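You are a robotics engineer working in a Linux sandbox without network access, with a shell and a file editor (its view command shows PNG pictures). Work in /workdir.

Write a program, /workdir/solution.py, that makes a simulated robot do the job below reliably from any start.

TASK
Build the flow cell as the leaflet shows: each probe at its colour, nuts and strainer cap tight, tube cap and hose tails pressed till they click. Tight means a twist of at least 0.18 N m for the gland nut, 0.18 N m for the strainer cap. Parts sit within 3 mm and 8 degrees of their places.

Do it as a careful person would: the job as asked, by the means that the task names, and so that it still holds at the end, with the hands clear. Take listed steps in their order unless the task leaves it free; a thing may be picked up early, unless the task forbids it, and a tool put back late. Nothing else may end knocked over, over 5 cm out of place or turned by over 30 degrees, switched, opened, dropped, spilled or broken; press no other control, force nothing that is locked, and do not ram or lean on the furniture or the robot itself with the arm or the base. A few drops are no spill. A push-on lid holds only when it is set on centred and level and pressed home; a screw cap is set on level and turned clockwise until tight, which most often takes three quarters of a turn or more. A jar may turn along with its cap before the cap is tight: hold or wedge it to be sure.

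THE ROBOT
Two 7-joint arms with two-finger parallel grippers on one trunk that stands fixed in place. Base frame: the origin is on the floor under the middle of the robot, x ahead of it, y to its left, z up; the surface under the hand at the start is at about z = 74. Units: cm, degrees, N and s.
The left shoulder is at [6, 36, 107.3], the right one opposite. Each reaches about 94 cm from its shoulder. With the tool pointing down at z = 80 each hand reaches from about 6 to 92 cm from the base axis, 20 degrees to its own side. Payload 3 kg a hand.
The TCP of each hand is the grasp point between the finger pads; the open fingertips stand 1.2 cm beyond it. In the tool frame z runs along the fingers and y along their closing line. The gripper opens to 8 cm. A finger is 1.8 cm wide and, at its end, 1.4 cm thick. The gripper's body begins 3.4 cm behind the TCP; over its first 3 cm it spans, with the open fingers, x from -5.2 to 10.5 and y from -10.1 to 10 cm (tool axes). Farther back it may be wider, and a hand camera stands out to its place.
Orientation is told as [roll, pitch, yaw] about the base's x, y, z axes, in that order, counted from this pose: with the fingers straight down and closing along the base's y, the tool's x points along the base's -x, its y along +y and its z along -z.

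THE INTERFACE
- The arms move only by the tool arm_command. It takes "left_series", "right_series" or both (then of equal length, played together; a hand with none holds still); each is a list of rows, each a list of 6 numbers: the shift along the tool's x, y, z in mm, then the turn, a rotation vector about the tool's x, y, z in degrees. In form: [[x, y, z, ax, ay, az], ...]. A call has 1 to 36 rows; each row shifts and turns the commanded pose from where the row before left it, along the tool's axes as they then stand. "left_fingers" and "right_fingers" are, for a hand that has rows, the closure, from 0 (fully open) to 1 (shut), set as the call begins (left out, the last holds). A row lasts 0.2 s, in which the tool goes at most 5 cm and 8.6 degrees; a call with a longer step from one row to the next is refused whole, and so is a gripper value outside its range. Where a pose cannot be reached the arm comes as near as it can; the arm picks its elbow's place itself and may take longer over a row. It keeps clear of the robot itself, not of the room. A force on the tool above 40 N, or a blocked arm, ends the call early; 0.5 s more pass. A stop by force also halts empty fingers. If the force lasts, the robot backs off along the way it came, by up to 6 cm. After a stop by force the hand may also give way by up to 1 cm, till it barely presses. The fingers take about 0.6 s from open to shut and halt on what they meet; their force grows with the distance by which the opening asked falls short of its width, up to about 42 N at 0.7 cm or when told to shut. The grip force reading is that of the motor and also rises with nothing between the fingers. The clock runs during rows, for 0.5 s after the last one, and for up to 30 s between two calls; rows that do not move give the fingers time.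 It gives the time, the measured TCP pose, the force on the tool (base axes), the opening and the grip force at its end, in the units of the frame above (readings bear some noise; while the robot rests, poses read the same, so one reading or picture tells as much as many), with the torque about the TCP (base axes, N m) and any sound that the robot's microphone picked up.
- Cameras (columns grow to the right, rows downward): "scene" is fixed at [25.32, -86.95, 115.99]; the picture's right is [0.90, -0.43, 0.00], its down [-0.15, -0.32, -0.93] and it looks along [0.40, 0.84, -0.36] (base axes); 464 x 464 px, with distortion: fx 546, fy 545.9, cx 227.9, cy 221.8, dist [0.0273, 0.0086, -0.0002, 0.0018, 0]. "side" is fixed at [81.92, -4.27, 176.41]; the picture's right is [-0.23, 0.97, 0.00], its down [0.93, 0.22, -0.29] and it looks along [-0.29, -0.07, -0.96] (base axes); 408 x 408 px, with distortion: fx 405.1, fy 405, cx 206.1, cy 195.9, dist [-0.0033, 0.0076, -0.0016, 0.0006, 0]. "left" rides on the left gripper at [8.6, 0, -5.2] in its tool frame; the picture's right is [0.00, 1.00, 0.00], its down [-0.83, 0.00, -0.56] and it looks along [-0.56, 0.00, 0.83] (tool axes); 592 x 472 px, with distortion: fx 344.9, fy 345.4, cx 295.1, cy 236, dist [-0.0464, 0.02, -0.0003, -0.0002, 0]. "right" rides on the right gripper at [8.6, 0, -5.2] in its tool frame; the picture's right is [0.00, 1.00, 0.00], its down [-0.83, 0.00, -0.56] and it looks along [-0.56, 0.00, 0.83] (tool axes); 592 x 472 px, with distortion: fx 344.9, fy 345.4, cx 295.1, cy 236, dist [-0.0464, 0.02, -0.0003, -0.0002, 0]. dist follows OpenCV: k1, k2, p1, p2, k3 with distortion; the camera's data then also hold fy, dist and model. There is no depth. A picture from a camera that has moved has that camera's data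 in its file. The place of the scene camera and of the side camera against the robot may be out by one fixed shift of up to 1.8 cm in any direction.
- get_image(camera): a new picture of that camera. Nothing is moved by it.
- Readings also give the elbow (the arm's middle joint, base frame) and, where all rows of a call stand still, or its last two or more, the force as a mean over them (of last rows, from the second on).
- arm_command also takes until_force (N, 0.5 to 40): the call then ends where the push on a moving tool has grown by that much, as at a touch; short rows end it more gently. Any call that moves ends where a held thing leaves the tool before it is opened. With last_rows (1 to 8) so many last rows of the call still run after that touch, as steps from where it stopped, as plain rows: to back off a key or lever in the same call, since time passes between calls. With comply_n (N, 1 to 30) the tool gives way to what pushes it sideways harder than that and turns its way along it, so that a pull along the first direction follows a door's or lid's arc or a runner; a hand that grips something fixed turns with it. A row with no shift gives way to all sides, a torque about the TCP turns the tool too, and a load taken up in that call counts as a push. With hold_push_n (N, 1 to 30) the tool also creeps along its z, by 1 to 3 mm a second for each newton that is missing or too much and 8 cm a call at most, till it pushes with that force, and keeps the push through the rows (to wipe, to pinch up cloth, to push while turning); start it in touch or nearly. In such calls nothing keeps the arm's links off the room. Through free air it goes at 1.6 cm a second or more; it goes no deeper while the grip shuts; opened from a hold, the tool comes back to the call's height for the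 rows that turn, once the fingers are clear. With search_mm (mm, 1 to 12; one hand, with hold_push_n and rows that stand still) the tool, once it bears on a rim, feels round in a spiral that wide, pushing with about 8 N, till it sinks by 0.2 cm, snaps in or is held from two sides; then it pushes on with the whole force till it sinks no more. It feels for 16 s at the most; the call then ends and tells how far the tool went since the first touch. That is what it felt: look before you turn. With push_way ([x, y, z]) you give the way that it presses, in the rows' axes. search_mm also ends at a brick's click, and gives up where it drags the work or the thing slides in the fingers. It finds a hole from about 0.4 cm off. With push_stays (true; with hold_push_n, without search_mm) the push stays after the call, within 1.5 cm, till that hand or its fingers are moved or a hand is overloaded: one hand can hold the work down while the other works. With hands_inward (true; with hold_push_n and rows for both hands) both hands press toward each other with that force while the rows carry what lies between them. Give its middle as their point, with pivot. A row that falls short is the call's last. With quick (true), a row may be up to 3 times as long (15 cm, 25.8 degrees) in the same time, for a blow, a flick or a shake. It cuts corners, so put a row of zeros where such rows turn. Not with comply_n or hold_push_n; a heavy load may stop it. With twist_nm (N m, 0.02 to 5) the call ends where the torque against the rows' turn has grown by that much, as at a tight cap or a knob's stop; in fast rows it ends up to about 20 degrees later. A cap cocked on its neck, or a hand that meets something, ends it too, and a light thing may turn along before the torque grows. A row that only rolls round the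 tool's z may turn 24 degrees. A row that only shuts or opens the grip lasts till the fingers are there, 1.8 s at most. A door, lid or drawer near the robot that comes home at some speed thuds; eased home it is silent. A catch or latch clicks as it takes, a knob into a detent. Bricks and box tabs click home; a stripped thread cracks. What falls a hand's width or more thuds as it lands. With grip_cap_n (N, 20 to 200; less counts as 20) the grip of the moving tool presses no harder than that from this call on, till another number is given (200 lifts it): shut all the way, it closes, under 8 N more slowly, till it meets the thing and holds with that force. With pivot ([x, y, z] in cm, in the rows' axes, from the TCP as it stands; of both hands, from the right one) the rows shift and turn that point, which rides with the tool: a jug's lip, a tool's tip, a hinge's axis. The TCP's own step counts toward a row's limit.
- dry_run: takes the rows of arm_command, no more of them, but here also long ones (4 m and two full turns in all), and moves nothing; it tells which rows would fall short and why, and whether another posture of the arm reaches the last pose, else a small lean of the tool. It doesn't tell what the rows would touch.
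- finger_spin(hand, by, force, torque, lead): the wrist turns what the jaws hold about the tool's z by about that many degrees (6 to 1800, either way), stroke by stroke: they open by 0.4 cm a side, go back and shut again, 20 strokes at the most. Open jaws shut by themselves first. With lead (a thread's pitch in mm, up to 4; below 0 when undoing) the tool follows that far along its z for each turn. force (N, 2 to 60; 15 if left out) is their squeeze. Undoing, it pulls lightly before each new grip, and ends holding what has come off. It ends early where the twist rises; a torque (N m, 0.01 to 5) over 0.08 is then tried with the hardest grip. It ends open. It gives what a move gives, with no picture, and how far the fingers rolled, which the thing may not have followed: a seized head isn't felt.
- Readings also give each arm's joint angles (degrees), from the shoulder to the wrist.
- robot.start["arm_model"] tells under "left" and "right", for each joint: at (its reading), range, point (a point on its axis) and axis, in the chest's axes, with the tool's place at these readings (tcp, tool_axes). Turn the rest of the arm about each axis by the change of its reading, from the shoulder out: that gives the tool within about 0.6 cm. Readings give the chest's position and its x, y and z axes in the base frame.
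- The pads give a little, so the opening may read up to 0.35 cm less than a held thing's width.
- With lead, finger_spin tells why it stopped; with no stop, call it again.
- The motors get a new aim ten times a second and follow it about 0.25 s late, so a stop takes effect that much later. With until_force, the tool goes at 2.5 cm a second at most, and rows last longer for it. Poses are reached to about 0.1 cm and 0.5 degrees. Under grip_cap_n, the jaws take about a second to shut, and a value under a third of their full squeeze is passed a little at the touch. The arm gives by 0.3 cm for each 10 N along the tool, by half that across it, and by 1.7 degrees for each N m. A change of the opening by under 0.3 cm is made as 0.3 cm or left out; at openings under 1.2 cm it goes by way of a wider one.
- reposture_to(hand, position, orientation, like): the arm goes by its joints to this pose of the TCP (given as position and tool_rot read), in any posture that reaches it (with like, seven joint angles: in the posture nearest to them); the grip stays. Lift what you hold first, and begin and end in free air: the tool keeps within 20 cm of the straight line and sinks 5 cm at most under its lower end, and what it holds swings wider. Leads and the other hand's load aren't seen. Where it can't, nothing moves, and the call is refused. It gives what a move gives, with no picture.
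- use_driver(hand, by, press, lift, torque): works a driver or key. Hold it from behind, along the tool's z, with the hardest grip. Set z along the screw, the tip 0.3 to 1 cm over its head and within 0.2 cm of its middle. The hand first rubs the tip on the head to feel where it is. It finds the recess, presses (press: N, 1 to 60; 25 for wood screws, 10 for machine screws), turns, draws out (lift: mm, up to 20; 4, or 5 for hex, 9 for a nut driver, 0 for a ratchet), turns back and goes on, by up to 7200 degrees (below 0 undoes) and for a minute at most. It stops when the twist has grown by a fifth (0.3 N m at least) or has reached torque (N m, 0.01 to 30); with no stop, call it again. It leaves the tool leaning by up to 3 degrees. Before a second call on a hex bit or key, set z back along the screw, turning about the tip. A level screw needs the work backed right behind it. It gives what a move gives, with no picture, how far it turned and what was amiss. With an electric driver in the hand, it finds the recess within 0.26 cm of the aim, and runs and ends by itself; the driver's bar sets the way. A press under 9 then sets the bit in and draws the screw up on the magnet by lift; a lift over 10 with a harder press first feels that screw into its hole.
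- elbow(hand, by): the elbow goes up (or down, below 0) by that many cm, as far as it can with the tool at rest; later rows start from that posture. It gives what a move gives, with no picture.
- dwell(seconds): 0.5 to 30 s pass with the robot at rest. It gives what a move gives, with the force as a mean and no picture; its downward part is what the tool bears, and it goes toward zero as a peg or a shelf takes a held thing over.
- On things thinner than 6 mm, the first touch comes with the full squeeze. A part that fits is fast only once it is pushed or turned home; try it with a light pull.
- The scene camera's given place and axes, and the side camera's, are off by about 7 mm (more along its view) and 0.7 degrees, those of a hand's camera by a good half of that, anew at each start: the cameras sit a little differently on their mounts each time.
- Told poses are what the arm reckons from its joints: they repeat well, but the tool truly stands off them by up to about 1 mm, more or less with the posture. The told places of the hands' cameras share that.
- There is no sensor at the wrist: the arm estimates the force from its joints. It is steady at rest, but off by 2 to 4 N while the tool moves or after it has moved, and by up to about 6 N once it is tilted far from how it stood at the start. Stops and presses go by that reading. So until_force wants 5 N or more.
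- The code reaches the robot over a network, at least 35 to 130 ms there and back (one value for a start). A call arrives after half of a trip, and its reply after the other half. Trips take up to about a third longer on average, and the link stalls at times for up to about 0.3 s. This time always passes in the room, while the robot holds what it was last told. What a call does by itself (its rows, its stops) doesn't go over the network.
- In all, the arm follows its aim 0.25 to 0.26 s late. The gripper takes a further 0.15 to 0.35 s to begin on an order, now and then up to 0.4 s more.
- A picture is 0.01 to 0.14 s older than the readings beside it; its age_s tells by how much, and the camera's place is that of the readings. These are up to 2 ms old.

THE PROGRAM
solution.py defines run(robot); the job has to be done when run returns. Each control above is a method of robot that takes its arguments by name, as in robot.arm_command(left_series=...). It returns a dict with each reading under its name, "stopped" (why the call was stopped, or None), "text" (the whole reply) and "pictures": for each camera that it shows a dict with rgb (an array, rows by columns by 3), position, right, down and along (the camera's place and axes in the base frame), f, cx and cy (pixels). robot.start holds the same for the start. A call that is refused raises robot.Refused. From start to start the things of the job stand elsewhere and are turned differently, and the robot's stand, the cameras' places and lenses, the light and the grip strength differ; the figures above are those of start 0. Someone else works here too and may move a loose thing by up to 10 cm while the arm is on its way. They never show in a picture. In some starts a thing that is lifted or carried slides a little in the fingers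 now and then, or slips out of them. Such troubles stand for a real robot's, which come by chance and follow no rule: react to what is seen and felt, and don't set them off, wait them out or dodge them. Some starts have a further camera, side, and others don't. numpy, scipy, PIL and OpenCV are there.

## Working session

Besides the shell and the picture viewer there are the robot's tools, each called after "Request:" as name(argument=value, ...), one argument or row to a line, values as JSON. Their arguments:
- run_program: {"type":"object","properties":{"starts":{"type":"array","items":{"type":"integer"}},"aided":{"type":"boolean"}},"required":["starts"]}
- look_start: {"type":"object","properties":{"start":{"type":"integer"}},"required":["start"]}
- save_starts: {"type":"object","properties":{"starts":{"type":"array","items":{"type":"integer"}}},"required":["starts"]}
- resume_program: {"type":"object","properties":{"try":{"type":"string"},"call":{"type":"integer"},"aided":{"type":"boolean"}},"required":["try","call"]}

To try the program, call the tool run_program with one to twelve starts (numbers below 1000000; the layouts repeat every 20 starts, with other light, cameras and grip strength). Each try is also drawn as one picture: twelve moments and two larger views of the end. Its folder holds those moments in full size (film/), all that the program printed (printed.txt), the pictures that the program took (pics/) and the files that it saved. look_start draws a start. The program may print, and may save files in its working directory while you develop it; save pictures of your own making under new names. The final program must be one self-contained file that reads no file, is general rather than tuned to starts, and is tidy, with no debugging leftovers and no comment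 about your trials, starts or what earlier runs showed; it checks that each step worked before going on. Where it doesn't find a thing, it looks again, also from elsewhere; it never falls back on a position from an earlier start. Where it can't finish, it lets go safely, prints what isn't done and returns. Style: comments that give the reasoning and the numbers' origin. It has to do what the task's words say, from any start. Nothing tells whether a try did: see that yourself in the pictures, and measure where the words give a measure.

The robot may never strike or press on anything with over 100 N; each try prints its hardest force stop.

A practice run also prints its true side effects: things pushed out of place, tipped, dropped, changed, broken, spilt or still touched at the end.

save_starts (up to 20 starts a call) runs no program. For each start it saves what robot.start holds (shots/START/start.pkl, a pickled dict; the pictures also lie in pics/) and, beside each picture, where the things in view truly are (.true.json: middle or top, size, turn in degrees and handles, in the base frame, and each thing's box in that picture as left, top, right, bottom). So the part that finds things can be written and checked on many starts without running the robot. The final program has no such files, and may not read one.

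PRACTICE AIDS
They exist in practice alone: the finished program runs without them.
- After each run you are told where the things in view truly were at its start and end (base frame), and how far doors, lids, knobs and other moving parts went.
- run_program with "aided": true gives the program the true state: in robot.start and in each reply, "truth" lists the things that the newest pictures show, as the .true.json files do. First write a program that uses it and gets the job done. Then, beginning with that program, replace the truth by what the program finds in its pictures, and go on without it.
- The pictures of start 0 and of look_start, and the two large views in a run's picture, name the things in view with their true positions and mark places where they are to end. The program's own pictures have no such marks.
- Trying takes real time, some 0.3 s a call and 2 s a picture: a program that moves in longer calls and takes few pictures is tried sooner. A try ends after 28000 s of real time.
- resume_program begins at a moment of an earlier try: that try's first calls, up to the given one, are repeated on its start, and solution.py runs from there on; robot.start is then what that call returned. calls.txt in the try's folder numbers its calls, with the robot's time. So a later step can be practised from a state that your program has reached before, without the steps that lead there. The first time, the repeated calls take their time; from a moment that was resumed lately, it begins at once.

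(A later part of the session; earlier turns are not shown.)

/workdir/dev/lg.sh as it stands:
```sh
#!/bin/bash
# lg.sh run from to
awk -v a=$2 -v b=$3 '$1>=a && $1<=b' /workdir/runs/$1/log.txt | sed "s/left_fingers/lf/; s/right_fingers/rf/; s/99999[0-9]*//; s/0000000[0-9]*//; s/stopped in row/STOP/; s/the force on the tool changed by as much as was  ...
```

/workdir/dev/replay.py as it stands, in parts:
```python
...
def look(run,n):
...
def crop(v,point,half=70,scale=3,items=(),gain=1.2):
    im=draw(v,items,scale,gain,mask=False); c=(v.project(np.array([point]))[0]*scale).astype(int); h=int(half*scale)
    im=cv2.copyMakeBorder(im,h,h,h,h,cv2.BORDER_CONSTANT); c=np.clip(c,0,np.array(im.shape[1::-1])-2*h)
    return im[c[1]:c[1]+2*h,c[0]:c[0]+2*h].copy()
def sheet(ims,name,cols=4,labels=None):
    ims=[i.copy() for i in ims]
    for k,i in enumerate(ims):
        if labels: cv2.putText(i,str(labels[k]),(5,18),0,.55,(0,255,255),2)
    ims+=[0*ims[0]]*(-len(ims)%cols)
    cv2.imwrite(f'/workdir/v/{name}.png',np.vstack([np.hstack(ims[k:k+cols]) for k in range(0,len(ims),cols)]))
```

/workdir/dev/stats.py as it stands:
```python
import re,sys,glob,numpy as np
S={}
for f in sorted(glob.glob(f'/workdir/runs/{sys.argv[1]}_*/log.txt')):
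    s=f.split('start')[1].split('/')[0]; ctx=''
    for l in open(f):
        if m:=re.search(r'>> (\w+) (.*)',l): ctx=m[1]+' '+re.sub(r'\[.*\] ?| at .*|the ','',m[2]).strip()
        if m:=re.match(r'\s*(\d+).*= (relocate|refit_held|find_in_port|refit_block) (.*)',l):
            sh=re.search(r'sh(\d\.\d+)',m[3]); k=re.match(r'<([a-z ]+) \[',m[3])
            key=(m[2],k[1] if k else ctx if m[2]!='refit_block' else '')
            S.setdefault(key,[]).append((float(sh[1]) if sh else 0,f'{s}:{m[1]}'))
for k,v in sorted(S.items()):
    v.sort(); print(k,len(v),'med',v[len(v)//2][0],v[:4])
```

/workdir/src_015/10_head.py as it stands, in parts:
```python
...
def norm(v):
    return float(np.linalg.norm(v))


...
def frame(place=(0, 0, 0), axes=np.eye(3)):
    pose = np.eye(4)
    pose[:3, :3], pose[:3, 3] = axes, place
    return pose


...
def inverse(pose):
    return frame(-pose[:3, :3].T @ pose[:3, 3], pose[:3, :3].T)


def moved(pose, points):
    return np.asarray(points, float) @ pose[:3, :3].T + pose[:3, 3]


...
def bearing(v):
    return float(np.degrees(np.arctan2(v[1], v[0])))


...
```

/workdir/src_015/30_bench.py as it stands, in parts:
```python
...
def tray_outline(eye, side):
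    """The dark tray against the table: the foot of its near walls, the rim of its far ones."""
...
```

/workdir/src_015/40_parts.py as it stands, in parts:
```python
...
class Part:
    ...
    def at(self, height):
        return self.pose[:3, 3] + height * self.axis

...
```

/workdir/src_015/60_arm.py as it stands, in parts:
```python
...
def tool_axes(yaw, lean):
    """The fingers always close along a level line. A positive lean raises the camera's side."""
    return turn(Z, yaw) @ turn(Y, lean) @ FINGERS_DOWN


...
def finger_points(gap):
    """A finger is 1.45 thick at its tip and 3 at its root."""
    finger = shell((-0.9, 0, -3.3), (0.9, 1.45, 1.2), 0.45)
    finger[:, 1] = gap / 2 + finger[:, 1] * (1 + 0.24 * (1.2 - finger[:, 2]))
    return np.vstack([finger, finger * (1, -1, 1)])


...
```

```bash
cd /workdir && cat > dev/t37.py <<'EOF'
# crops: RUN:n:x,y,z ...
from replay import *
ims=[];L=[]
for a in sys.argv[1:]:
    R,n,p=a.split(':'); v=look(R,int(n)); pt=np.array([float(t) for t in p.split(',')])
    items=[(q.outline,q.pose) for q in v.bench.loose if norm(q.middle-pt)<6]+[(lambda e,s=s:tray_outline(e,s),t) for s,t in v.bench.trays.items()]
    ims.append(crop(v,pt,100,2.2,items,gain=1.5)); L.append(R[-3:]+':'+n)
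sheet(ims,'a',3,L)
EOF
python3 dev/t37.py 015_start137:428:57,-27.8,75.4 015_start137:431:57,-27.8,75.4 015_start137:440:57,-27.8,75.4 015_start137:445:57,-27.8,75.4 015_start133:506:58,-15,75.4 015_start133:526:58,-15,75.4; dev/lg.sh 015_start137 488 520 200
```

```text
 488 815.9 l 2 [46.39 -5.17 80. ] [ -0.5 -12.3 30.5] F [0. 2.2 5.2] T -0.06 g 0.81 40.3 
 489 817.1 l 1 {lf: 0.8} [46.39 -5.17 80. ] [ -0.5 -12.3 30.5] F [-0.3 1.7 4.7] T -0.06 g 1.61 0.1 
 490 818.5 l 4 [46.39 -5.15 84.98] [ -0.5 -12.3 30.5] F [-2.8 -0.4 3.4] T -0.3 g 1.61 0.0 
 490 818.5 >> fetch [16.3 left [ 57.63 -27.42 76.12] [-173. 26.] gap3.0] the hose tail at the out port
 491 823.5 l 1 [46.43 -5.09 88.58] [ -0.1 -12. 30.4] F [-1.9 3.5 3.9] T -0.24 g 1.61 0.0 
 492 831.3 l 36 [ 55.71 -25.79 88.62] [ 0. 11.9 117.3] F [-0.4 1. 1.7] T -0.09 g 1.61 0.0 
 493 831.3 look left [ 55.82 -25.84 88.68]
 494 833.7 l 9 {lf: 0.625} [ 57.51 -27.31 88.8 ] [ 0.3 26.2 -172.4] F [0.4 0.7 4.5] T -0.24 g 3.01 0.1 
 495 835.0 l 4 {lf: 0.625} [ 57.53 -27.4 81.13] [ 0.2 26.2 -172.7] F [-1.5 2.7 4.8] T -0.31 g 3.01 0.1 
 496 835.0 look left [ 57.63 -27.44 81.19]
 496 835.0 = relocate <hose tail [ 58.97 -27.6 75.55] ax[-0.99 -0.13 -0.01] sh0.78>
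 497 837.5 l 3 {lf: 0.625} [ 57.6 -27.31 79.52] [ -0.1 24.8 -172.8] F [-1.3 0.7 4.3] T -0.2 g 3.01 0.0 
 498 839.6 l 8 {uf: 10} [ 57.56 -27.36 76.01] [ -0.1 24.8 -172.8] F [-1.1 3.3 5.7] T -0.16 g 3.01 0.0 
 498 839.6 = lower 0.00
 499 841.0 l 1 {cap: 200, lf: 1.0} [ 57.56 -27.35 76.05] [ -0.1 24.8 -172.8] F [-0.2 4.3 5.1] T -0.36 g 1.66 40.3 
 500 843.0 l 7 [ 57.57 -27.41 88.6 ] [ -0.3 24.6 -172.5] F [-0.5 1.1 0.7] T -0.35 g 1.66 40.2 
 501 843.9 l 2 [ 57.57 -27.43 88.61] [ -0.3 24.6 -172.4] F [-1.1 0.3 1.4] T -0.31 g 1.66 39.6 
 502 843.9 look left [ 57.67 -27.47 88.67]
 502 843.9 = refit_held <hose tail [-3.07 -0.02 0.24] ax[ 1. -0. -0.08] sh0.61>
 502 843.9 >> put_down left
 503 858.4 l 1 [ 57.6 -27.4 89.23] [ 0.2 24.3 -172.3] F [-1. -1. 3.5] T -0.24 g 1.66 39.7 
 504 861.7 l 14 [ 47.49 -17.08 88.55] [ 0. -4.9 -60.4] F [-1. 0.8 2.3] T -0.03 g 1.66 40.1 
 505 863.3 l 5 [ 47.53 -17.16 77.25] [ -0.1 -4.8 -60. ] F [-0.7 1.8 2.5] T -0.01 g 1.66 39.9 
 506 866.7 l 13 {uf: 6} [ 47.56 -17.23 75.3 ] [ 0. -4.8 -60. ] F [0.3 0. 0.7] T -0.08 g 1.66 40.1 STOP 13 touch
 506 866.7 = lower 0.41
 507 867.9 l 1 {lf: 0.625} [ 47.56 -17.23 75.3 ] [ 0. -4.8 -60. ] F [ 0.2 -0.5 0.8] T -0.06 g 2.96 0.0 
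 508 869.0 l 3 [ 47.51 -17.08 78.31] [ 0. -4.8 -60. ] F [0.5 0.9 3.6] T -0.31 g 2.96 0.0 
 508 869.0 >> fetch [11.1 left [ 48.44 -18.76 75.51] [120. -12.] gap3.0] the hose tail at the out port
 509 876.3 l 3 [ 47.56 -17.12 88.53] [ 0. -4.8 -60. ] F [0. 0.3 3.2] T -0.21 g 2.96 0.1 
 510 880.1 l 16 [ 45.63 -18.29 88.63] [ 0. 11.8 -170.3] F [-2.2 0.4 1.8] T -0.29 g 2.96 0.0 
 511 880.1 look left [ 45.73 -18.33 88.69]
 512 882.5 l 9 {lf: 0.625} [ 48.3 -18.69 88.63] [ 0.2 -11.9 120. ] F [-1. 0.9 1.1] T -0.17 g 2.96 0.1 
 513 883.9 l 4 {lf: 0.625} [ 48.4 -18.74 80.45] [ 0.1 -11.8 120.3] F [1.2 0.9 1.7] T -0.03 g 2.96 0.1 
 514 883.9 look left [ 48.49 -18.78 80.51]
 514 883.9 = relocate <hose tail [ 47.23 -17.05 74.97] ax[ 0.52 -0.85 0.03] sh0.78>
 515 887.9 l 2 [ 48.45 -18.64 88.65] [ -0.1 -12. 120.3] F [-0.1 2. 3.5] T -0.12 g 2.96 0.1 
 516 893.0 l 22 {lf: 0.625} [ 47.77 -18.12 88.61] [ -0.2 -13.4 -58.6] F [0.4 1.3 2.5] T -0.22 g 2.96 0.0 
 517 894.5 l 5 {lf: 0.625} [ 47.8 -18.07 78.96] [ -0.1 -13.4 -58.7] F [ 0.5 -0.7 3.2] T 0.02 g 2.96 0.1 
 518 896.6 l 8 {uf: 10} [ 47.84 -18.05 75.43] [ -0.1 -13.4 -58.7] F [-2. 2.2 2.5] T -0.08 g 2.96 0.1 
 518 896.6 = lower 0.00
 519 897.6 l 1 {cap: 200, lf: 1.0} [ 47.84 -18.05 75.43] [ -0.1 -13.4 -58.7] F [-2. 2.1 2.7] T -0.06 g 1.67 39.8 
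 520 899.7 l 7 [ 47.82 -18.14 88.59] [ -0.1 -13.4 -58.7] F [1.5 2.2 2. ] T -0.12 g 1.67 40.1 
```

View /workdir/v/a.png

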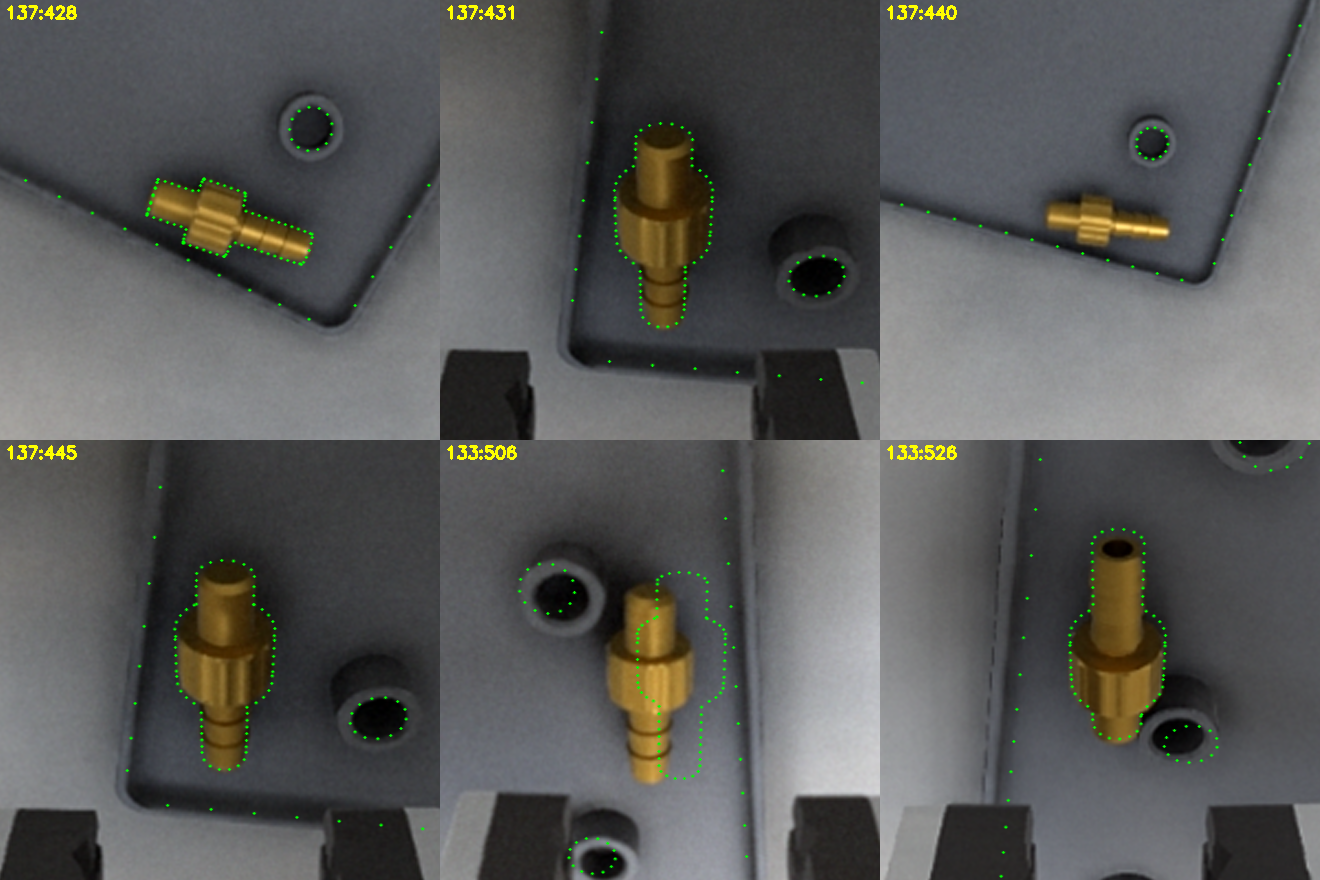

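```bash
cd /workdir && cat > dev/t38.py <<'EOF'
from replay import *
for R,n,tcp,yaw,lean in (('015_start137',431,(57.43,-27.45,75.88),-172.8,1.2),('015_start137',496,(57.56,-27.36,76.01),-172.8,24.8),('015_start133',506,(58.13,-15.25,76.74),95.7,-1.3),('015_start133',526,(58.28,-15.21,76.67),121.2,-.7)):
    v=look(R,n); T=v.bench.trays['right']; tool=frame(tcp,tool_axes(yaw,lean))
    print(R,n,'tray',T[:2,3],bearing(T[:3,0]))
    for g in (3.0,1.7):
        f=moved(inverse(T),moved(tool,finger_points(g))); f=f[f[:,2]<f[:,2].min()+.6]; h=len(f)//2
        print(' gap',g,'A',f[:h].min(0),f[:h].max(0),'B',f[h:].min(0),f[h:].max(0))
    for p in v.bench.loose: print('  part',moved(inverse(T),p.at(0)),moved(inverse(T),p.at(1.7)))
EOF
python3 dev/t38.py; cat runs/015_start137/pics/*true* 2>/dev/null | head -c 600
```

```text
015_start137 431 tray [ 62.43 -38.17] -1.3371126791427812
 gap 3.0 A [-5.9   7.4  74.66] [-3.88  9.25 75.15] B [-6.59 11.95 74.66] [-4.56 13.81 75.15]
 gap 1.7 A [-6.    8.04 74.66] [-3.98  9.9  75.15] B [-6.49 11.31 74.66] [-4.46 13.16 75.15]
  part [-13.6   -2.    74.48] [-12.27  -2.9   75.03]
  part [-3.72 10.47 75.51] [-5.4  10.24 75.45]
015_start137 496 tray [ 62.43 -38.17] -1.3371126791427812
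 gap 3.0 A [-5.4   7.55 74.54] [-3.78  9.34 75.14] B [-6.08 12.1  74.54] [-4.44 13.75 75.14]
 gap 1.7 A [-5.49  8.19 74.54] [-3.88  9.99 75.14] B [-5.98 11.46 74.54] [-4.35 13.11 75.14]
  part [-3.7  10.48 75.52] [-5.38 10.23 75.45]
015_start133 506 tray [ 66.7  -16.92] -0.00018041902019865893
 gap 3.0 A [-11.75   0.49  75.52] [-9.98  2.45 76.01] B [-7.17  0.94 75.52] [-5.39  2.89 76.01]
 gap 1.7 A [-11.11   0.55  75.52] [-9.33  2.51 76.01] B [-7.82  0.88 75.52] [-6.04  2.83 76.01]
  part [-9.29  0.1  75.48] [-9.13  1.8  75.52]
015_start133 526 tray [ 66.7  -16.92] -0.00018041902019865893
 gap 3.0 A [-11.55  -0.66  75.46] [-9.24  1.72 75.93] B [-7.61  1.73 75.46] [-5.3   4.1  75.93]
 gap 1.7 A [-10.99  -0.32  75.46] [-8.69  2.05 75.93] B [-8.17  1.39 75.46] [-5.86  3.76 75.93]
  part [-8.18  0.31 75.32] [-8.41  2.   75.36]
```

```bash
cd /workdir && dev/lg.sh 015_start135 103 205 170 | grep -v " look " | cut -c1-170
```

```text
 103 194.9 l 8 {uf: 10} [74.73 28.75 81.55] [ 0.1 0.2 -21.7] F [-1. 0. 2.4] T -0.03 g 2.64 0.1 
 103 194.9 = lower 0.00
 104 196.1 l 1 {cap: 200, lf: 1.0} [74.73 28.75 81.55] [ 0.1 0.2 -21.7] F [-1. 0.1 2.5] T -0.03 g 1.5 40.0 
 105 198.1 l 7 [74.65 28.73 94.19] [ 0. 0.3 -21.7] F [-0.1 0.1 1. ] T -0.05 g 1.5 40.1 
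 106 199.1 l 2 [74.68 28.71 94.24] [ 0.1 0.2 -21.7] F [-0.4 -0.7 1. ] T -0.02 g 1.5 39.4 
 107 199.1 = refit_held <blue probe [-0.1 0.01 6.99] ax[ 0.01 -0. -1. ] sh0.84>
 107 199.1 >> insert [0.3 left [60.37 2.13 83.44] [-45. 0.] gap2.7] the blue probe at probe port 1
 108 201.4 l 8 [63.88 8.24 94.3 ] [ 0.2 0.4 -39.5] F [-0.2 0.6 1.9] T -0.11 g 0.0 27.1 thud STOP 7 the held thing left the tool; the commanded pose is now the measured on
 108 201.4 !! insert the blue probe slipped out of the left hand
 108 201.4 >> review [63.81 8.3 94.32]
 109 205.3 l 16 [64.41 8.58 94.89] [ -0.1 12.1 -150.3] F [-0.1 -0.1 1.4] T -0.04 g 0.0 27.4 
 111 208.4 l 12 [63.72 8.77 94.91] [ -0.1 11.7 -74.8] F [ 0.7 -0.9 0.2] T -0.15 g 0.0 26.8 
 113 211.5 l 12 [63.32 8.13 94.88] [ 0.3 12.1 0.2] F [-0.3 1. 0.3] T -0.14 g 0.0 26.7 
 114 211.5 = relocate <yellow probe [74.29 21.82 74.58] ax[0.01 0.01 1. ] sh0.59>
 114 211.5 = relocate <nut [67.8 22.16 74.58] ax[-0.01 -0.01 1. ] sh0.79>
 114 211.5 = relocate <screen [ 58.34 -22.46 74.04] ax[-0. -0. 1.] sh0.82>
 114 211.5 = find_parts <blue probe [65.64 13.82 74.54] ax[-0.6 -0.77 0.21] sh0.83>
 114 211.5 = find_parts 
 114 211.5 >> fetch [10.5 left [63.83 11.52 75.49] [-128. -0.] gap2.4] the blue probe at probe port 1
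 115 220.1 l 27 [60.89 11.02 88.64] [ 0. 11.9 162. ] F [-1.7 0.5 1.7] T -0.08 g 0.0 26.4 
 117 222.8 l 10 {lf: 0.7} [63.96 11.38 88.49] [ 0.1 -0.3 -128.1] F [-0.6 -0.8 1.3] T -0.08 g 2.4 0.1 
 118 224.2 l 4 {lf: 0.7} [63.91 11.35 80.39] [ 0.1 -0.2 -128.3] F [-0.5 0.3 2.8] T -0.18 g 2.4 0.0 
 119 224.2 = relocate <blue probe [65.65 13.8 74.63] ax[-0.61 -0.77 0.19] sh0.76>
 120 227.1 l 3 {lf: 0.7} [63.87 11.46 79. ] [ 0.1 1. -128.2] F [-0.3 0.5 0.5] T -0.11 g 2.4 0.1 
 121 229.3 l 8 {uf: 10} [63.92 11.45 75.57] [ 0.2 1. -128.2] F [-0.7 -0.6 3.2] T -0.04 g 2.4 0.0 
 121 229.3 = lower 0.00
 122 230.5 l 1 {cap: 200, lf: 1.0} [63.91 11.46 75.53] [ 0.1 1. -128.2] F [-0.7 0. 3.2] T -0.01 g 1.08 40.1 
 123 232.0 l 7 [63.88 11.51 83.05] [ 0.1 1. -128.2] F [-0.9 -0.3 -0.5] T -0.13 g 0.0 31.5 STOP 5 the held thing left the tool; the commanded pose is now the measured one 
 123 232.0 !! fetch the blue probe slipped out of the left hand
 123 232.0 >> review [63.8 11.6 83.08]
 124 233.0 l 2 [63.84 11.53 88.49] [ 0.1 1. -128.2] F [ 0.6 -0.5 0.7] T -0.05 g 0.0 31.2 
 125 235.0 l 7 [64.41 11.65 94.9 ] [ -0.2 12. -165.1] F [-0.3 0.3 1.8] T -0.15 g 0.0 31.1 
 127 239.1 l 17 [63.52 11.93 94.95] [ 0.2 11.7 -45.1] F [ 0. -0.9 1. ] T -0.15 g 0.0 31.1 
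 129 242.3 l 12 [63.4 11.23 94.9 ] [ 0.1 12.2 30.4] F [ 0.7 -0.4 0.4] T 0.03 g 0.0 31.4 
 130 242.3 = relocate <nut [67.83 22.16 74.53] ax[-0.01 -0. 1. ] sh0.80>
 130 242.3 = relocate <nut [68.15 29.16 74.53] ax[-0.01 -0. 1. ] sh0.84>
 130 242.3 = find_parts <blue probe [65.47 13.86 74.52] ax[-0.59 -0.78 0.22] sh0.80>
 130 242.3 = find_parts 
 130 242.3 >> fetch [11.2 right [63.69 11.53 75.49] [-127. -1.] gap2.4] the blue probe at probe port 1
 131 247.6 l 11 [63.15 56.97 97.86] [-0.1 -0.2 -0.2] F [ 1.1 -0.5 1.9] T -0.12 g 0.0 30.9 
 132 252.6 r 22 [60.65 11.07 88.65] [ -0.2 12.2 162.5] F [ 0.2 0. -0.8] T -0.01 g 2.0 0.1 
 134 255.2 r 9 {rf: 0.7} [63.8 11.51 88.44] [ -0.1 -0.8 -127.1] F [ 1.3 1.6 -1.9] T -0.06 g 2.4 0.1 
 135 256.6 r 4 {rf: 0.7} [63.75 11.46 80.38] [ -0.1 -0.8 -127.3] F [1.4 0.2 0.5] T -0.07 g 2.4 0.1 
 136 256.6 = relocate <blue probe [65.48 13.83 74.64] ax[-0.59 -0.78 0.19] sh0.79>
 137 259.4 r 3 {rf: 0.7} [63.74 11.51 79.06] [ 0. 0.8 -127.3] F [ 0.6 0.7 -0.5] T -0.26 g 2.4 0.1 
 138 261.6 r 8 {uf: 10} [63.74 11.5 75.48] [ 0. 0.8 -127.3] F [0.5 0.6 0.6] T -0.03 g 2.4 0.0 
 138 261.6 = lower 0.00
 139 262.7 r 1 {cap: 200, rf: 1.0} [63.75 11.49 75.48] [ 0. 0.8 -127.3] F [0.6 0.5 0.4] T -0.04 g 1.08 39.9 
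 140 264.7 r 7 [63.7 11.53 88.59] [ -0.1 0.8 -127.3] F [ 0.7 1. -3. ] T -0.14 g 1.08 40.4 
 141 265.7 r 2 [63.72 11.51 88.64] [ 0. 0.8 -127.3] F [ 0.8 0.6 -2.8] T -0.14 g 1.08 39.8 
 142 265.7 = refit_held <blue probe [ 2.82 -0. 1.02] ax[-0.98 -0. -0.22] sh0.78>
 142 265.7 >> hand_over right [8.4 left [ 61. 2.68 102.25] [-90. -45.] gap2.9]
 143 270.9 r 21 [61.1 -0.06 98.91] [ -0.2 -45. 90.4] F [ 1.7 3.4 -0.7] T 0.1 g 1.08 39.8 
 144 270.9 = refit_held <blue probe [2.85 0. 1. ] ax[-0.98 -0. -0.21] sh0.80>
 145 275.1 l 13 {lf: 0.6375} [ 61.17 11.19 110.71] [ 0.1 -45.1 -89.9] F [-3.5 0.4 0.5] T 0.27 g 2.9 0.0 
 146 277.6 l 6 [ 61.09 5.16 104.66] [ -0.2 -45. -89.9] F [-2.7 1.4 0.8] T 0.11 g 2.9 0.1 
 148 280.4 l 10 {uf: 8} [ 61.08 2.55 102.16] [ 0. -44.5 -90.1] F [-2. 2.5 1. ] T 0.06 g 2.9 0.1 
 148 280.4 = lower 0.00
 149 281.6 l 1 {cap: 200, lf: 1.0} [ 61.08 2.55 102.16] [ 0. -44.5 -90.1] F [-1.9 2.5 1.2] T 0.08 g 1.47 40.7 
 150 282.8 r 1 {rf: 0.6775} [61.1 -0.05 98.9 ] [ -0.2 -45. 90.5] F [ 2.3 2.2 -1.4] T 0.13 g 2.57 0.0 
 151 284.4 r 5 [ 61.13 -6.39 105.3 ] [ -0.2 -45. 90.5] F [1.4 3.1 0.1] T 0.24 g 2.57 0.0 
 152 287.6 r 13 [ 62.93 -57.08 98.07] [-0.1 0. -0.1] F [ 1.2 2.2 -0.5] T -0.35 g 2.57 0.1 
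 153 288.6 l 2 [ 61.1 2.52 102.13] [ 0.1 -44.5 -90.1] F [-1.9 1.4 0.7] T 0.13 g 1.47 39.7 
 154 288.6 = refit_held <blue probe [1.38 0.01 7.04] ax[-0.2 -0. -0.98] sh0.81>
 154 288.6 >> insert [0.8 left [60.36 2.13 83.63] [-45. -11.] gap2.7] the blue probe at probe port 1
 155 291.3 l 8 [60.45 1.99 94.44] [ -0.1 -11.4 -44.7] F [-1.3 0. 1.3] T -0.02 g 1.47 40.4 
 156 292.5 l 3 [60.48 1.94 90.34] [ -0.2 -11.5 -44.7] F [0. 0.9 1.8] T 0.05 g 1.47 39.9 
 157 292.5 = refit_held <blue probe [1.36 0.01 7.09] ax[-0.2 -0. -0.98] sh0.73>
 157 292.5 = refit_block [65.49 -1.26 0. ] fit[-0.03 0.03 0.1 ] sh0.89
 158 294.6 l 3 {uf: 12} [60.44 2.03 88.32] [ -0.2 -11.5 -45.2] F [-1.2 0.8 0.9] T -0.03 g 1.47 40.1 
 159 294.6 = refit_held <blue probe [1.37 0.01 7.1 ] ax[-0.2 0. -0.98] sh0.67>
 159 294.6 = refit_block [65.5 -1.27 0. ] fit[ 0.01 -0. -0.02] sh0.89
 160 299.5 l 20 {uf: 8} [60.46 2.01 83.7 ] [ -0.1 -11.6 -45.2] F [-2.4 0.1 7.3] T -0.24 g 1.47 40.0 
 160 299.5 = lower 0.00
 161 301.1 l 1 {lf: 0.6625} [60.46 2.02 83.7 ] [ -0.2 -11.5 -45.2] F [-1.5 -0.5 1.7] T -0.25 g 2.66 0.0 
 162 302.5 l 4 [60.44 2.03 88.41] [ -0.2 -11.5 -45.2] F [-0.7 -0.3 0.8] T -0.08 g 2.66 0.0 
 162 302.5 >> inspect the blue probe at probe port 1
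 163 302.5 = refit_block [65.49 -1.28 0. ] fit[ 0. -0.01 -0. ] sh0.89
 163 302.5 = find_in_port <blue probe [60.44 2.02 76.57] ax[-0.01 0.01 1. ] sh0.77>
 163 302.5 >> fetch [0.7 left [74.37 21.86 81.58] [-30. 0.] gap2.7] the yellow probe at probe port 2
 164 304.6 l 6 {lf: 0.6625} [74.3 21.88 88.66] [ -0.1 0. -29.9] F [-0.2 0. 1.2] T -0.12 g 2.66 0.2 
 165 305.8 l 3 {lf: 0.6625} [74.33 21.91 86.67] [ 0.1 0. -29.9] F [ 0.4 -1.3 1.8] T -0.12 g 2.66 0.1 
 166 305.8 = relocate <yellow probe [74.34 21.85 74.57] ax[ 0.01 -0. 1. ] sh0.55>
 167 307.2 l 3 {lf: 0.6625} [74.47 21.72 85.08] [ 0.1 0. -29.9] F [-0.2 -1.5 2.7] T 0.01 g 2.66 0.0 
 168 309.4 l 8 {uf: 10} [74.46 21.74 81.5 ] [ 0.1 0. -29.9] F [ 0.1 -0.2 1.8] T -0.24 g 2.66 0.0 
 168 309.4 = lower 0.00
 169 310.4 l 1 {cap: 200, lf: 1.0} [74.45 21.74 81.5 ] [ 0.1 0. -29.9] F [ 0.1 -0.2 1.9] T -0.24 g 1.5 40.4 
 170 312.4 l 7 [74.46 21.73 94.22] [ 0.1 0. -29.9] F [-0.7 -0.6 -1.6] T -0.11 g 1.5 40.1 
 171 313.4 l 2 [74.46 21.74 94.21] [ 0.1 0. -29.9] F [-0.7 -0.6 -1.5] T -0.11 g 1.5 40.5 
 172 313.4 = refit_held <yellow probe [-0.03 -0.02 6.93] ax[ 0.01 0. -1. ] sh0.83>
 172 313.4 >> insert [0.3 left [65.89 -0.34 83.38] [-45. 0.] gap2.7] the yellow probe at probe port 2
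 173 315.5 l 6 [65.98 -0.5 94.14] [ 0.2 0.4 -45. ] F [-0.3 -0.4 0.2] T -0.25 g 1.5 40.3 
 174 316.7 l 3 [65.98 -0.55 90.09] [ 0.2 0.4 -45. ] F [0.1 0.7 0.9] T -0.01 g 1.5 40.6 
 175 316.7 = refit_held <yellow probe [-0.03 -0.02 6.93] ax[ 0. 0. -1.] sh0.73>
 175 316.7 = refit_block [65.48 -1.29 0. ] fit[-0.01 -0.02 0.04] sh0.84
 176 318.8 l 3 {uf: 12} [66.03 -0.44 88.01] [ -0.3 0.2 -45. ] F [-0.6 0.6 0.4] T -0.02 g 1.5 40.2 
 177 318.8 = refit_held <yellow probe [-0. -0.01 6.93] ax[ 0. 0. -1.] sh0.70>
 177 318.8 = refit_block [65.5 -1.28 0. ] fit[ 0.02 0.01 -0.02] sh0.84
 178 323.7 l 20 {uf: 8} [66.02 -0.46 83.47] [ -0.1 -0.1 -45. ] F [-3.8 1.3 6.7] T -0.06 g 1.5 39.3 
 178 323.7 = lower 0.00
 179 325.1 l 1 {lf: 0.6625} [66.01 -0.45 83.47] [ -0.1 -0.2 -45. ] F [-1.4 -0.1 2.6] T -0.06 g 2.68 0.1 
 180 326.5 l 4 [65.98 -0.47 88.21] [ -0.1 -0.2 -45. ] F [-0.1 0.1 -1.1] T -0.18 g 2.68 0.1 
 180 326.5 >> inspect the yellow probe at probe port 2
 181 326.5 = refit_block [65.49 -1.27 0. ] fit[-0.02 0.01 -0.01] sh0.84
 181 326.5 = find_in_port <yellow probe [65.92 -0.4 76.63] ax[-0.01 0.01 1. ] sh0.91>
 181 326.5 >> fetch [1.1 left [75.05 35.8 81.59] [-15. 0.] gap2.7] the red probe at probe port 3
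 182 329.1 l 9 {lf: 0.6625} [74.99 35.75 88.6 ] [ -0.1 0. -15.1] F [-1. 0. 2.] T -0.13 g 2.68 0.0 
 183 330.3 l 3 {lf: 0.6625} [75. 35.77 86.72] [ 0.1 0. -15.1] F [-0.8 -0.2 1.5] T -0.04 g 2.68 0.1 
 184 330.3 = relocate <red probe [74.98 35.74 74.58] ax[0.01 0. 1. ] sh0.54>
 185 331.8 l 3 {lf: 0.6625} [75.09 35.75 85.06] [ 0. 0.1 -22.9] F [-0.6 -0.4 1.9] T 0.0 g 2.68 0.0 
 186 334.0 l 8 {uf: 10} [75.16 35.72 81.58] [ 0. 0.1 -22.9] F [-0.4 -0.2 1.4] T -0.07 g 2.68 0.0 
 186 334.0 = lower 0.00
 187 335.2 l 1 {cap: 200, lf: 1.0} [75.17 35.72 81.59] [ 0. 0.1 -22.9] F [-0.2 -0.2 1.5] T -0.06 g 1.5 40.0 
 188 336.6 l 7 [75.11 35.69 87.82] [ 0. 0.1 -22.8] F [ 0.8 -0.2 -0.4] T -0.16 g 0.0 30.8 STOP 4 the held thing left the tool; the commanded pose is now the measured one 
 188 336.6 !! fetch the red probe slipped out of the left hand
 188 336.6 >> review [75.03 35.75 87.85]
 189 337.4 l 1 [75.12 35.71 88.46] [ 0. 0.1 -22.9] F [-1. -0.6 -0.6] T -0.15 g 0.0 31.5 
 190 339.4 l 7 [73.79 36.18 94.9 ] [ 0. 12. -60.1] F [-0.6 -0.1 -0.6] T -0.06 g 0.0 31.0 
 192 342.5 l 12 [73.5 35.52 94.9 ] [ 0.2 11.9 15.1] F [-0.8 1. 1.2] T -0.1 g 0.0 30.9 
 194 345.6 l 12 [74.05 35.16 94.92] [ 0.2 12.2 90.2] F [-1.9 0.6 1.4] T -0.17 g 0.0 31.0 
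 195 345.6 = relocate <nut [67.84 22.06 74.54] ax[-0.01 0.01 1. ] sh0.85>
 195 345.6 = relocate <nut [69.37 35.15 74.56] ax[-0.01 -0. 1. ] sh0.85>
 195 345.6 = relocate <nut [68.19 29.09 74.56] ax[-0.01 -0. 1. ] sh0.82>
 195 345.6 = find_parts <red probe [75.05 35.79 74.56] ax[ 0. -0. 1.] sh0.68>
 195 345.6 = find_parts 
 195 345.6 >> fetch [1.2 left [75.06 35.79 81.56] [15. 0.] gap2.7] the red probe at probe port 3
 196 350.2 l 10 {lf: 0.6625} [75.15 35.65 88.48] [ 0. 0.1 15. ] F [-0.9 0.5 1. ] T -0.06 g 2.71 0.1 
 197 351.4 l 3 {lf: 0.6625} [75.12 35.7 86.47] [ 0. 0.1 14.9] F [ 1.1 -0.3 1.5] T -0.07 g 2.71 0.0 
 198 351.4 = relocate <red probe [75.07 35.79 74.56] ax[-0.01 0. 1. ] sh0.56>
 199 352.8 l 3 {lf: 0.6625} [75.14 35.72 85.05] [ 0. 0.1 14.9] F [-1.4 -0.4 1.7] T 0.04 g 2.71 0.2 
 200 355.0 l 8 {uf: 10} [75.14 35.71 81.51] [ 0. 0.1 14.9] F [-0.9 -0.9 1.7] T 0.0 g 2.71 0.1 
 200 355.0 = lower 0.00
 201 356.0 l 1 {cap: 200, lf: 1.0} [75.14 35.7 81.52] [ 0. 0.1 14.9] F [-0.9 -0.9 1.7] T 0.0 g 1.5 40.3 
 202 358.0 l 7 [75.08 35.66 94.18] [ 0. 0.2 14.9] F [-1.4 -0.4 0. ] T -0.06 g 1.5 39.9 
 203 359.0 l 2 [75.09 35.66 94.2 ] [ 0. 0.1 14.9] F [-1.2 -0.3 0.6] T -0.08 g 1.5 40.0 
 204 359.0 = refit_held <red probe [0.01 0.01 6.98] ax[ 0. 0. -1.] sh0.82>
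 204 359.0 >> insert [0.7 left [71.37 -2.82 83.43] [-45. 0.] gap2.7] the red probe at probe port 3
 205 361.9 l 10 [71.65 -2.98 94.27] [ 0.4 -0.1 -44.7] F [-0.5 0.6 0.5] T -0.23 g 1.5 39.8 
```

```bash
cd /workdir && dev/lg.sh 015_start139 470 495 170 | grep -v " look " | cut -c1-170; echo; dev/lg.sh 015_start122 417 436 170 | grep -v " look " | cut -c1-170; python3 dev/stats.py 015
```

```text
 470 812.5 r 11 [ 65.22 -24.89 88.65] [ 0.1 11.8 -19.8] F [ 0.4 -0.9 1.3] T 0.04 g 3.92 0.0 
 472 815.0 r 9 {rf: 0.625} [ 63.01 -23.26 88.42] [ -0.3 0. -90.5] F [3.2 0.7 1.6] T 0.03 g 3.02 0.0 
 473 816.5 r 4 {rf: 0.625} [ 62.97 -23.3 80.78] [ -0.4 0.1 -90.2] F [1. 0.2 3.2] T 0.11 g 3.02 0.1 
 474 816.5 = relocate <hose tail [ 63.12 -21.93 75.51] ax[ 0.01 -1. -0.02] sh0.80>
 475 818.4 r 3 {rf: 0.625} [ 63.12 -23.51 79.37] [ 0.5 0.6 -89.7] F [-1.8 -0.9 2.7] T 0.07 g 3.02 0.0 
 476 820.6 r 8 {uf: 10} [ 63.13 -23.55 75.81] [ 0.5 0.6 -89.7] F [-0.5 0.2 1.6] T 0.01 g 3.02 0.1 
 476 820.6 = lower 0.00
 477 822.2 r 1 {cap: 200, rf: 1.0} [ 63.13 -23.53 75.83] [ 0.2 1.1 -89.7] F [-0.3 -1.3 2.7] T 0.09 g 0.0 28.9 
 478 823.4 r 1 {rf: 0.6875} [ 63.13 -23.53 75.84] [ 0.2 1.1 -89.7] F [-0.4 -1.5 2.8] T 0.09 g 2.48 0.0 
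 478 823.4 !! fetch the fingers shut to 0.0 cm, but the hose tail is 1.8 wide
 478 823.4 >> review [ 63.14 -24.13 75.48]
 479 824.6 r 3 [ 63.1 -23.42 88.47] [ 0.1 0.8 -89.7] F [ 1.2 -1.2 -0.2] T 0.08 g 2.48 0.1 
 480 826.8 r 8 [ 62.75 -23.72 94.91] [ -0.3 11.9 -44.9] F [1.5 1.3 0.5] T 0.18 g 2.48 0.0 
 482 830.0 r 12 [ 62.6 -24.5 94.88] [ 0.1 11.8 30.1] F [ 0.1 -1.5 2.1] T 0.03 g 2.48 0.0 
 484 833.1 r 12 [ 63.35 -24.81 94.9 ] [ 0.2 12.3 104.7] F [0.2 0.6 2.6] T 0.04 g 2.48 0.0 
 485 833.1 = relocate <hose tail [ 56.44 -30.37 75.38] ax[-0.72 -0.7 0.02] sh0.72>
 485 833.1 = find_parts <hose tail [ 63.98 -16.64 75.52] ax[-0.95 -0.31 0. ] sh0.76>
 485 833.1 = find_parts 
 485 833.1 >> fetch [12.5 left [ 62.24 -16.83 76.11] [-162. 24.] gap3.0] the hose tail at the in port
 486 839.2 r 13 [ 63.07 -57.08 97.96] [-0.1 0.1 -0.2] F [0.9 0.8 2. ] T -0.05 g 2.48 0.1 
 487 845.9 l 30 [ 60.45 -15.6 88.61] [ -0.1 12.1 128. ] F [-0.7 1. -0.6] T 0.17 g 4.54 0.0 
 489 848.4 l 9 {lf: 0.625} [ 62.12 -16.95 88.7 ] [ 0.1 23.7 -162. ] F [-2.1 2.8 1.5] T -0.19 g 3.02 0.1 
 490 849.8 l 4 {lf: 0.625} [ 62.12 -16.89 80.99] [ 0. 23.7 -162.2] F [-0.3 2.2 3.1] T -0.05 g 3.02 0.0 
 491 849.8 = relocate <hose tail [ 64.03 -16.63 75.43] ax[-0.95 -0.3 0.01] sh0.81>
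 492 852.0 l 3 {lf: 0.625} [ 62.24 -16.83 79.56] [ 0. 23.7 -162.2] F [-1.6 1.2 1.6] T -0.08 g 3.02 0.0 
 493 854.1 l 8 {uf: 10} [ 62.26 -16.84 76.1 ] [ 0. 23.7 -162.1] F [0.6 3.1 1.2] T -0.03 g 3.02 0.1 
 493 854.1 = lower 0.00
 494 855.3 l 1 {cap: 200, lf: 1.0} [ 62.24 -16.87 76.2 ] [ 0.2 23.3 -162.1] F [-0.8 1.5 1.4] T -0.08 g 1.66 41.9 
 495 857.5 l 7 [ 62.23 -16.84 88.96] [ -0.2 23.3 -162.3] F [ 0.7 0.2 -1. ] T 0.04 g 1.66 42.3 

 417 708.1 r 15 {rf: 0.5125} [ 60.68 -44.51 88.61] [ 0. 0.1 15.2] F [0. 0.2 1.5] T -0.22 g 3.92 0.0 
 418 710.2 r 4 {rf: 0.5125} [ 60.64 -44.55 81.12] [-0.1 0. 15.3] F [1.5 0.9 1. ] T -0.07 g 3.92 0.1 
 419 710.2 = relocate <tube cap [ 60.57 -44.62 74.5 ] ax[0.01 0.01 1. ] sh0.93>
 420 711.6 r 3 {rf: 0.5125} [ 60.55 -44.79 79.62] [-0.1 0. 15.3] F [0.6 0.6 0.5] T -0.01 g 3.92 0.1 
 421 713.8 r 8 {uf: 10} [ 60.6 -44.79 76.06] [-0.1 0. 15.3] F [-0.7 0.2 -0.5] T -0.07 g 3.92 0.1 
 421 713.8 = lower 0.00
 422 715.2 r 1 {cap: 200, rf: 1.0} [ 60.59 -44.79 76.06] [-0.1 0. 15.3] F [-0.9 0.4 -0.5] T -0.07 g 0.0 30.6 
 423 716.4 r 1 {rf: 0.575} [ 60.59 -44.79 76.06] [-0.1 0. 15.2] F [-1. 0.2 -0.4] T -0.07 g 3.39 0.0 
 423 716.4 !! fetch the fingers shut to 0.0 cm, but the tube cap is 2.7 wide
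 423 716.4 >> review [ 60.58 -44.61 75.25]
 424 717.6 r 3 [ 60.52 -44.74 88.41] [-0.1 0. 15.3] F [0.7 0.5 0.6] T -0.16 g 3.39 0.0 
 425 721.6 r 17 [ 60.6 -44.2 94.89] [ 0.3 12.2 -105.2] F [ 2. 1.4 -0.2] T -0.03 g 3.39 0.1 
 427 724.8 r 12 [ 60.2 -44.43 94.9 ] [ -0.3 12.2 -29.9] F [1.1 0.9 1.2] T -0.03 g 3.39 0.1 
 429 728.1 r 13 [ 60.24 -45.18 94.96] [-0.1 12.2 60.2] F [ 0.2 0. -0.2] T -0.08 g 3.39 0.1 
 430 728.1 = relocate <hose tail [ 54.78 -43.91 75.28] ax[-0.85 0.52 0.07] sh0.71>
 430 728.1 = find_parts <tube cap [ 64.84 -47.63 74.53] ax[ 0. -0. 1.] sh0.92>
 430 728.1 = find_parts 
 430 728.1 >> fetch [1.1 right [ 64.84 -47.63 76.08] [60. 0.] gap3.9] the tube cap at the sight port
 431 730.9 r 2 {rf: 0.5125} [ 64.78 -47.63 88.53] [-0.1 -0.1 59.9] F [-0.2 1.9 0.5] T -0.01 g 3.89 0.1 
 432 732.3 r 4 {rf: 0.5125} [ 64.84 -47.73 80.98] [-0.1 -0.1 59.9] F [-1. 0.4 1.1] T -0.12 g 3.89 0.0 
 433 732.3 = relocate <tube cap [ 64.86 -47.6 74.54] ax[0. 0. 1.] sh0.93>
 434 733.6 r 3 {rf: 0.5125} [ 64.84 -47.75 79.59] [-0.1 -0.1 59.9] F [-0.8 -0.3 1.2] T -0.05 g 3.89 0.1 
 435 735.8 r 8 {uf: 10} [ 64.81 -47.7 76.08] [-0.1 -0.1 59.9] F [0.8 0.3 0.1] T -0.03 g 3.89 0.0 
 435 735.8 = lower 0.00
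 436 737.0 r 1 {cap: 200, rf: 1.0} [ 64.81 -47.7 76.08] [-0.1 -0.1 59.9] F [ 0.8 0.2 -0.4] T -0.02 g 2.55 40.6 
('find_in_port', 'blue probe') 8 med 0.86 [(0.77, '135:163'), (0.81, '120:113'), (0.84, '137:112'), (0.84, '138:117')]
('find_in_port', 'float') 8 med 0.9 [(0.86, '137:405'), (0.87, '122:416'), (0.87, '133:438'), (0.9, '123:426')]
('find_in_port', 'hose tail') 1 med 0.68 [(0.68, '120:524')]
('find_in_port', 'inspect float') 1 med 0 [(0, '122:414')]
('find_in_port', 'inspect nut') 1 med 0 [(0, '138:289')]
('find_in_port', 'nut') 48 med 0.81 [(0.53, '138:205'), (0.65, '120:219'), (0.66, '120:302'), (0.67, '122:199')]
('find_in_port', 'red probe') 8 med 0.79 [(0.73, '138:156'), (0.74, '120:149'), (0.77, '137:148'), (0.78, '122:151')]
('find_in_port', 'screen') 8 med 0.79 [(0.7, '138:341'), (0.71, '139:330'), (0.77, '135:389'), (0.78, '123:331')]
('find_in_port', 'seal') 26 med 0.81 [(0.59, '138:59'), (0.64, '138:54'), (0.67, '138:57'), (0.73, '138:96')]
('find_in_port', 'sight tube') 8 med 0.75 [(0.47, '139:407'), (0.52, '120:396'), (0.53, '122:396'), (0.57, '138:410')]
('find_in_port', 'strainer cap') 16 med 0.87 [(0.79, '122:343'), (0.8, '137:365'), (0.82, '120:377'), (0.82, '122:374')]
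('find_in_port', 'yellow probe') 8 med 0.91 [(0.88, '137:130'), (0.89, '120:131'), (0.89, '122:133'), (0.89, '138:135')]
('refit_block', '') 458 med 0.86 [(0.5, '138:519'), (0.55, '138:521'), (0.62, '120:109'), (0.63, '135:289')]
('refit_held', 'blue probe') 28 med 0.78 [(0.65, '137:108'), (0.67, '120:109'), (0.67, '135:159'), (0.69, '138:111')]
('refit_held', 'float') 24 med 0.69 [(0.58, '133:433'), (0.62, '122:405'), (0.64, '122:407'), (0.64, '122:409')]
('refit_held', 'hose tail') 90 med 0.72 [(0, '120:449'), (0, '120:451'), (0, '133:534'), (0, '133:536')]
('refit_held', 'nut') 81 med 0.78 [(0.59, '138:166'), (0.63, '133:264'), (0.64, '133:266'), (0.66, '122:160')]
('refit_held', 'red probe') 25 med 0.78 [(0.62, '120:145'), (0.66, '138:149'), (0.67, '138:152'), (0.71, '120:143')]
('refit_held', 'screen') 27 med 0.67 [(0.47, '137:302'), (0.53, '138:335'), (0.63, '122:315'), (0.63, '135:383')]
('refit_held', 'seal') 76 med 0.6 [(0.35, '138:48'), (0.46, '139:96'), (0.48, '138:42'), (0.48, '138:46')]
('refit_held', 'sight tube') 27 med 0.64 [(0.45, '139:400'), (0.46, '139:403'), (0.51, '122:389'), (0.51, '122:392')]
('refit_held', 'strainer cap') 29 med 0.76 [(0.56, '139:340'), (0.61, '139:343'), (0.63, '122:331'), (0.67, '122:334')]
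('refit_held', 'tube cap') 27 med 0.76 [(0.49, '139:453'), (0.51, '138:437'), (0.54, '138:441'), (0.55, '138:444')]
('refit_held', 'yellow probe') 25 med 0.8 [(0.68, '138:131'), (0.7, '135:177'), (0.7, '137:126'), (0.73, '133:122')]
('relocate', 'blue probe') 10 med 0.56 [(0.52, '120:98'), (0.53, '137:97'), (0.54, '135:101'), (0.55, '133:93')]
('relocate', 'fetch seal') 1 med 0 [(0, '123:34')]
('relocate', 'float') 8 med 0.9 [(0.8, '122:399'), (0.87, '137:390'), (0.88, '133:423'), (0.89, '123:411')]
('relocate', 'hose tail') 27 med 0.78 [(0.71, '122:430'), (0.71, '135:505'), (0.72, '139:485'), (0.74, '137:459')]
('relocate', 'nut') 33 med 0.72 [(0.44, '133:258'), (0.59, '122:154'), (0.62, '138:160'), (0.64, '133:196')]
('relocate', 'red probe') 10 med 0.57 [(0.54, '135:184'), (0.55, '123:142'), (0.55, '133:129'), (0.55, '138:138')]
('relocate', 'screen') 9 med 0.71 [(0.62, '133:322'), (0.66, '135:374'), (0.66, '139:315'), (0.67, '138:326')]
('relocate', 'seal') 27 med 0.81 [(0.69, '138:34'), (0.72, '122:34'), (0.75, '123:84'), (0.76, '120:58')]
('relocate', 'sight tube') 8 med 0.75 [(0.56, '139:389'), (0.62, '122:378'), (0.67, '138:395'), (0.69, '120:381')]
('relocate', 'strainer cap') 8 med 0.89 [(0.87, '122:325'), (0.87, '139:334'), (0.88, '120:326'), (0.88, '137:316')]
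('relocate', 'tube cap') 9 med 0.93 [(0.87, '135:480'), (0.9, '139:447'), (0.92, '133:441'), (0.93, '122:419')]
('relocate', 'yellow probe') 9 med 0.56 [(0.53, '138:120'), (0.54, '120:116'), (0.55, '135:166'), (0.56, '133:111')]
```

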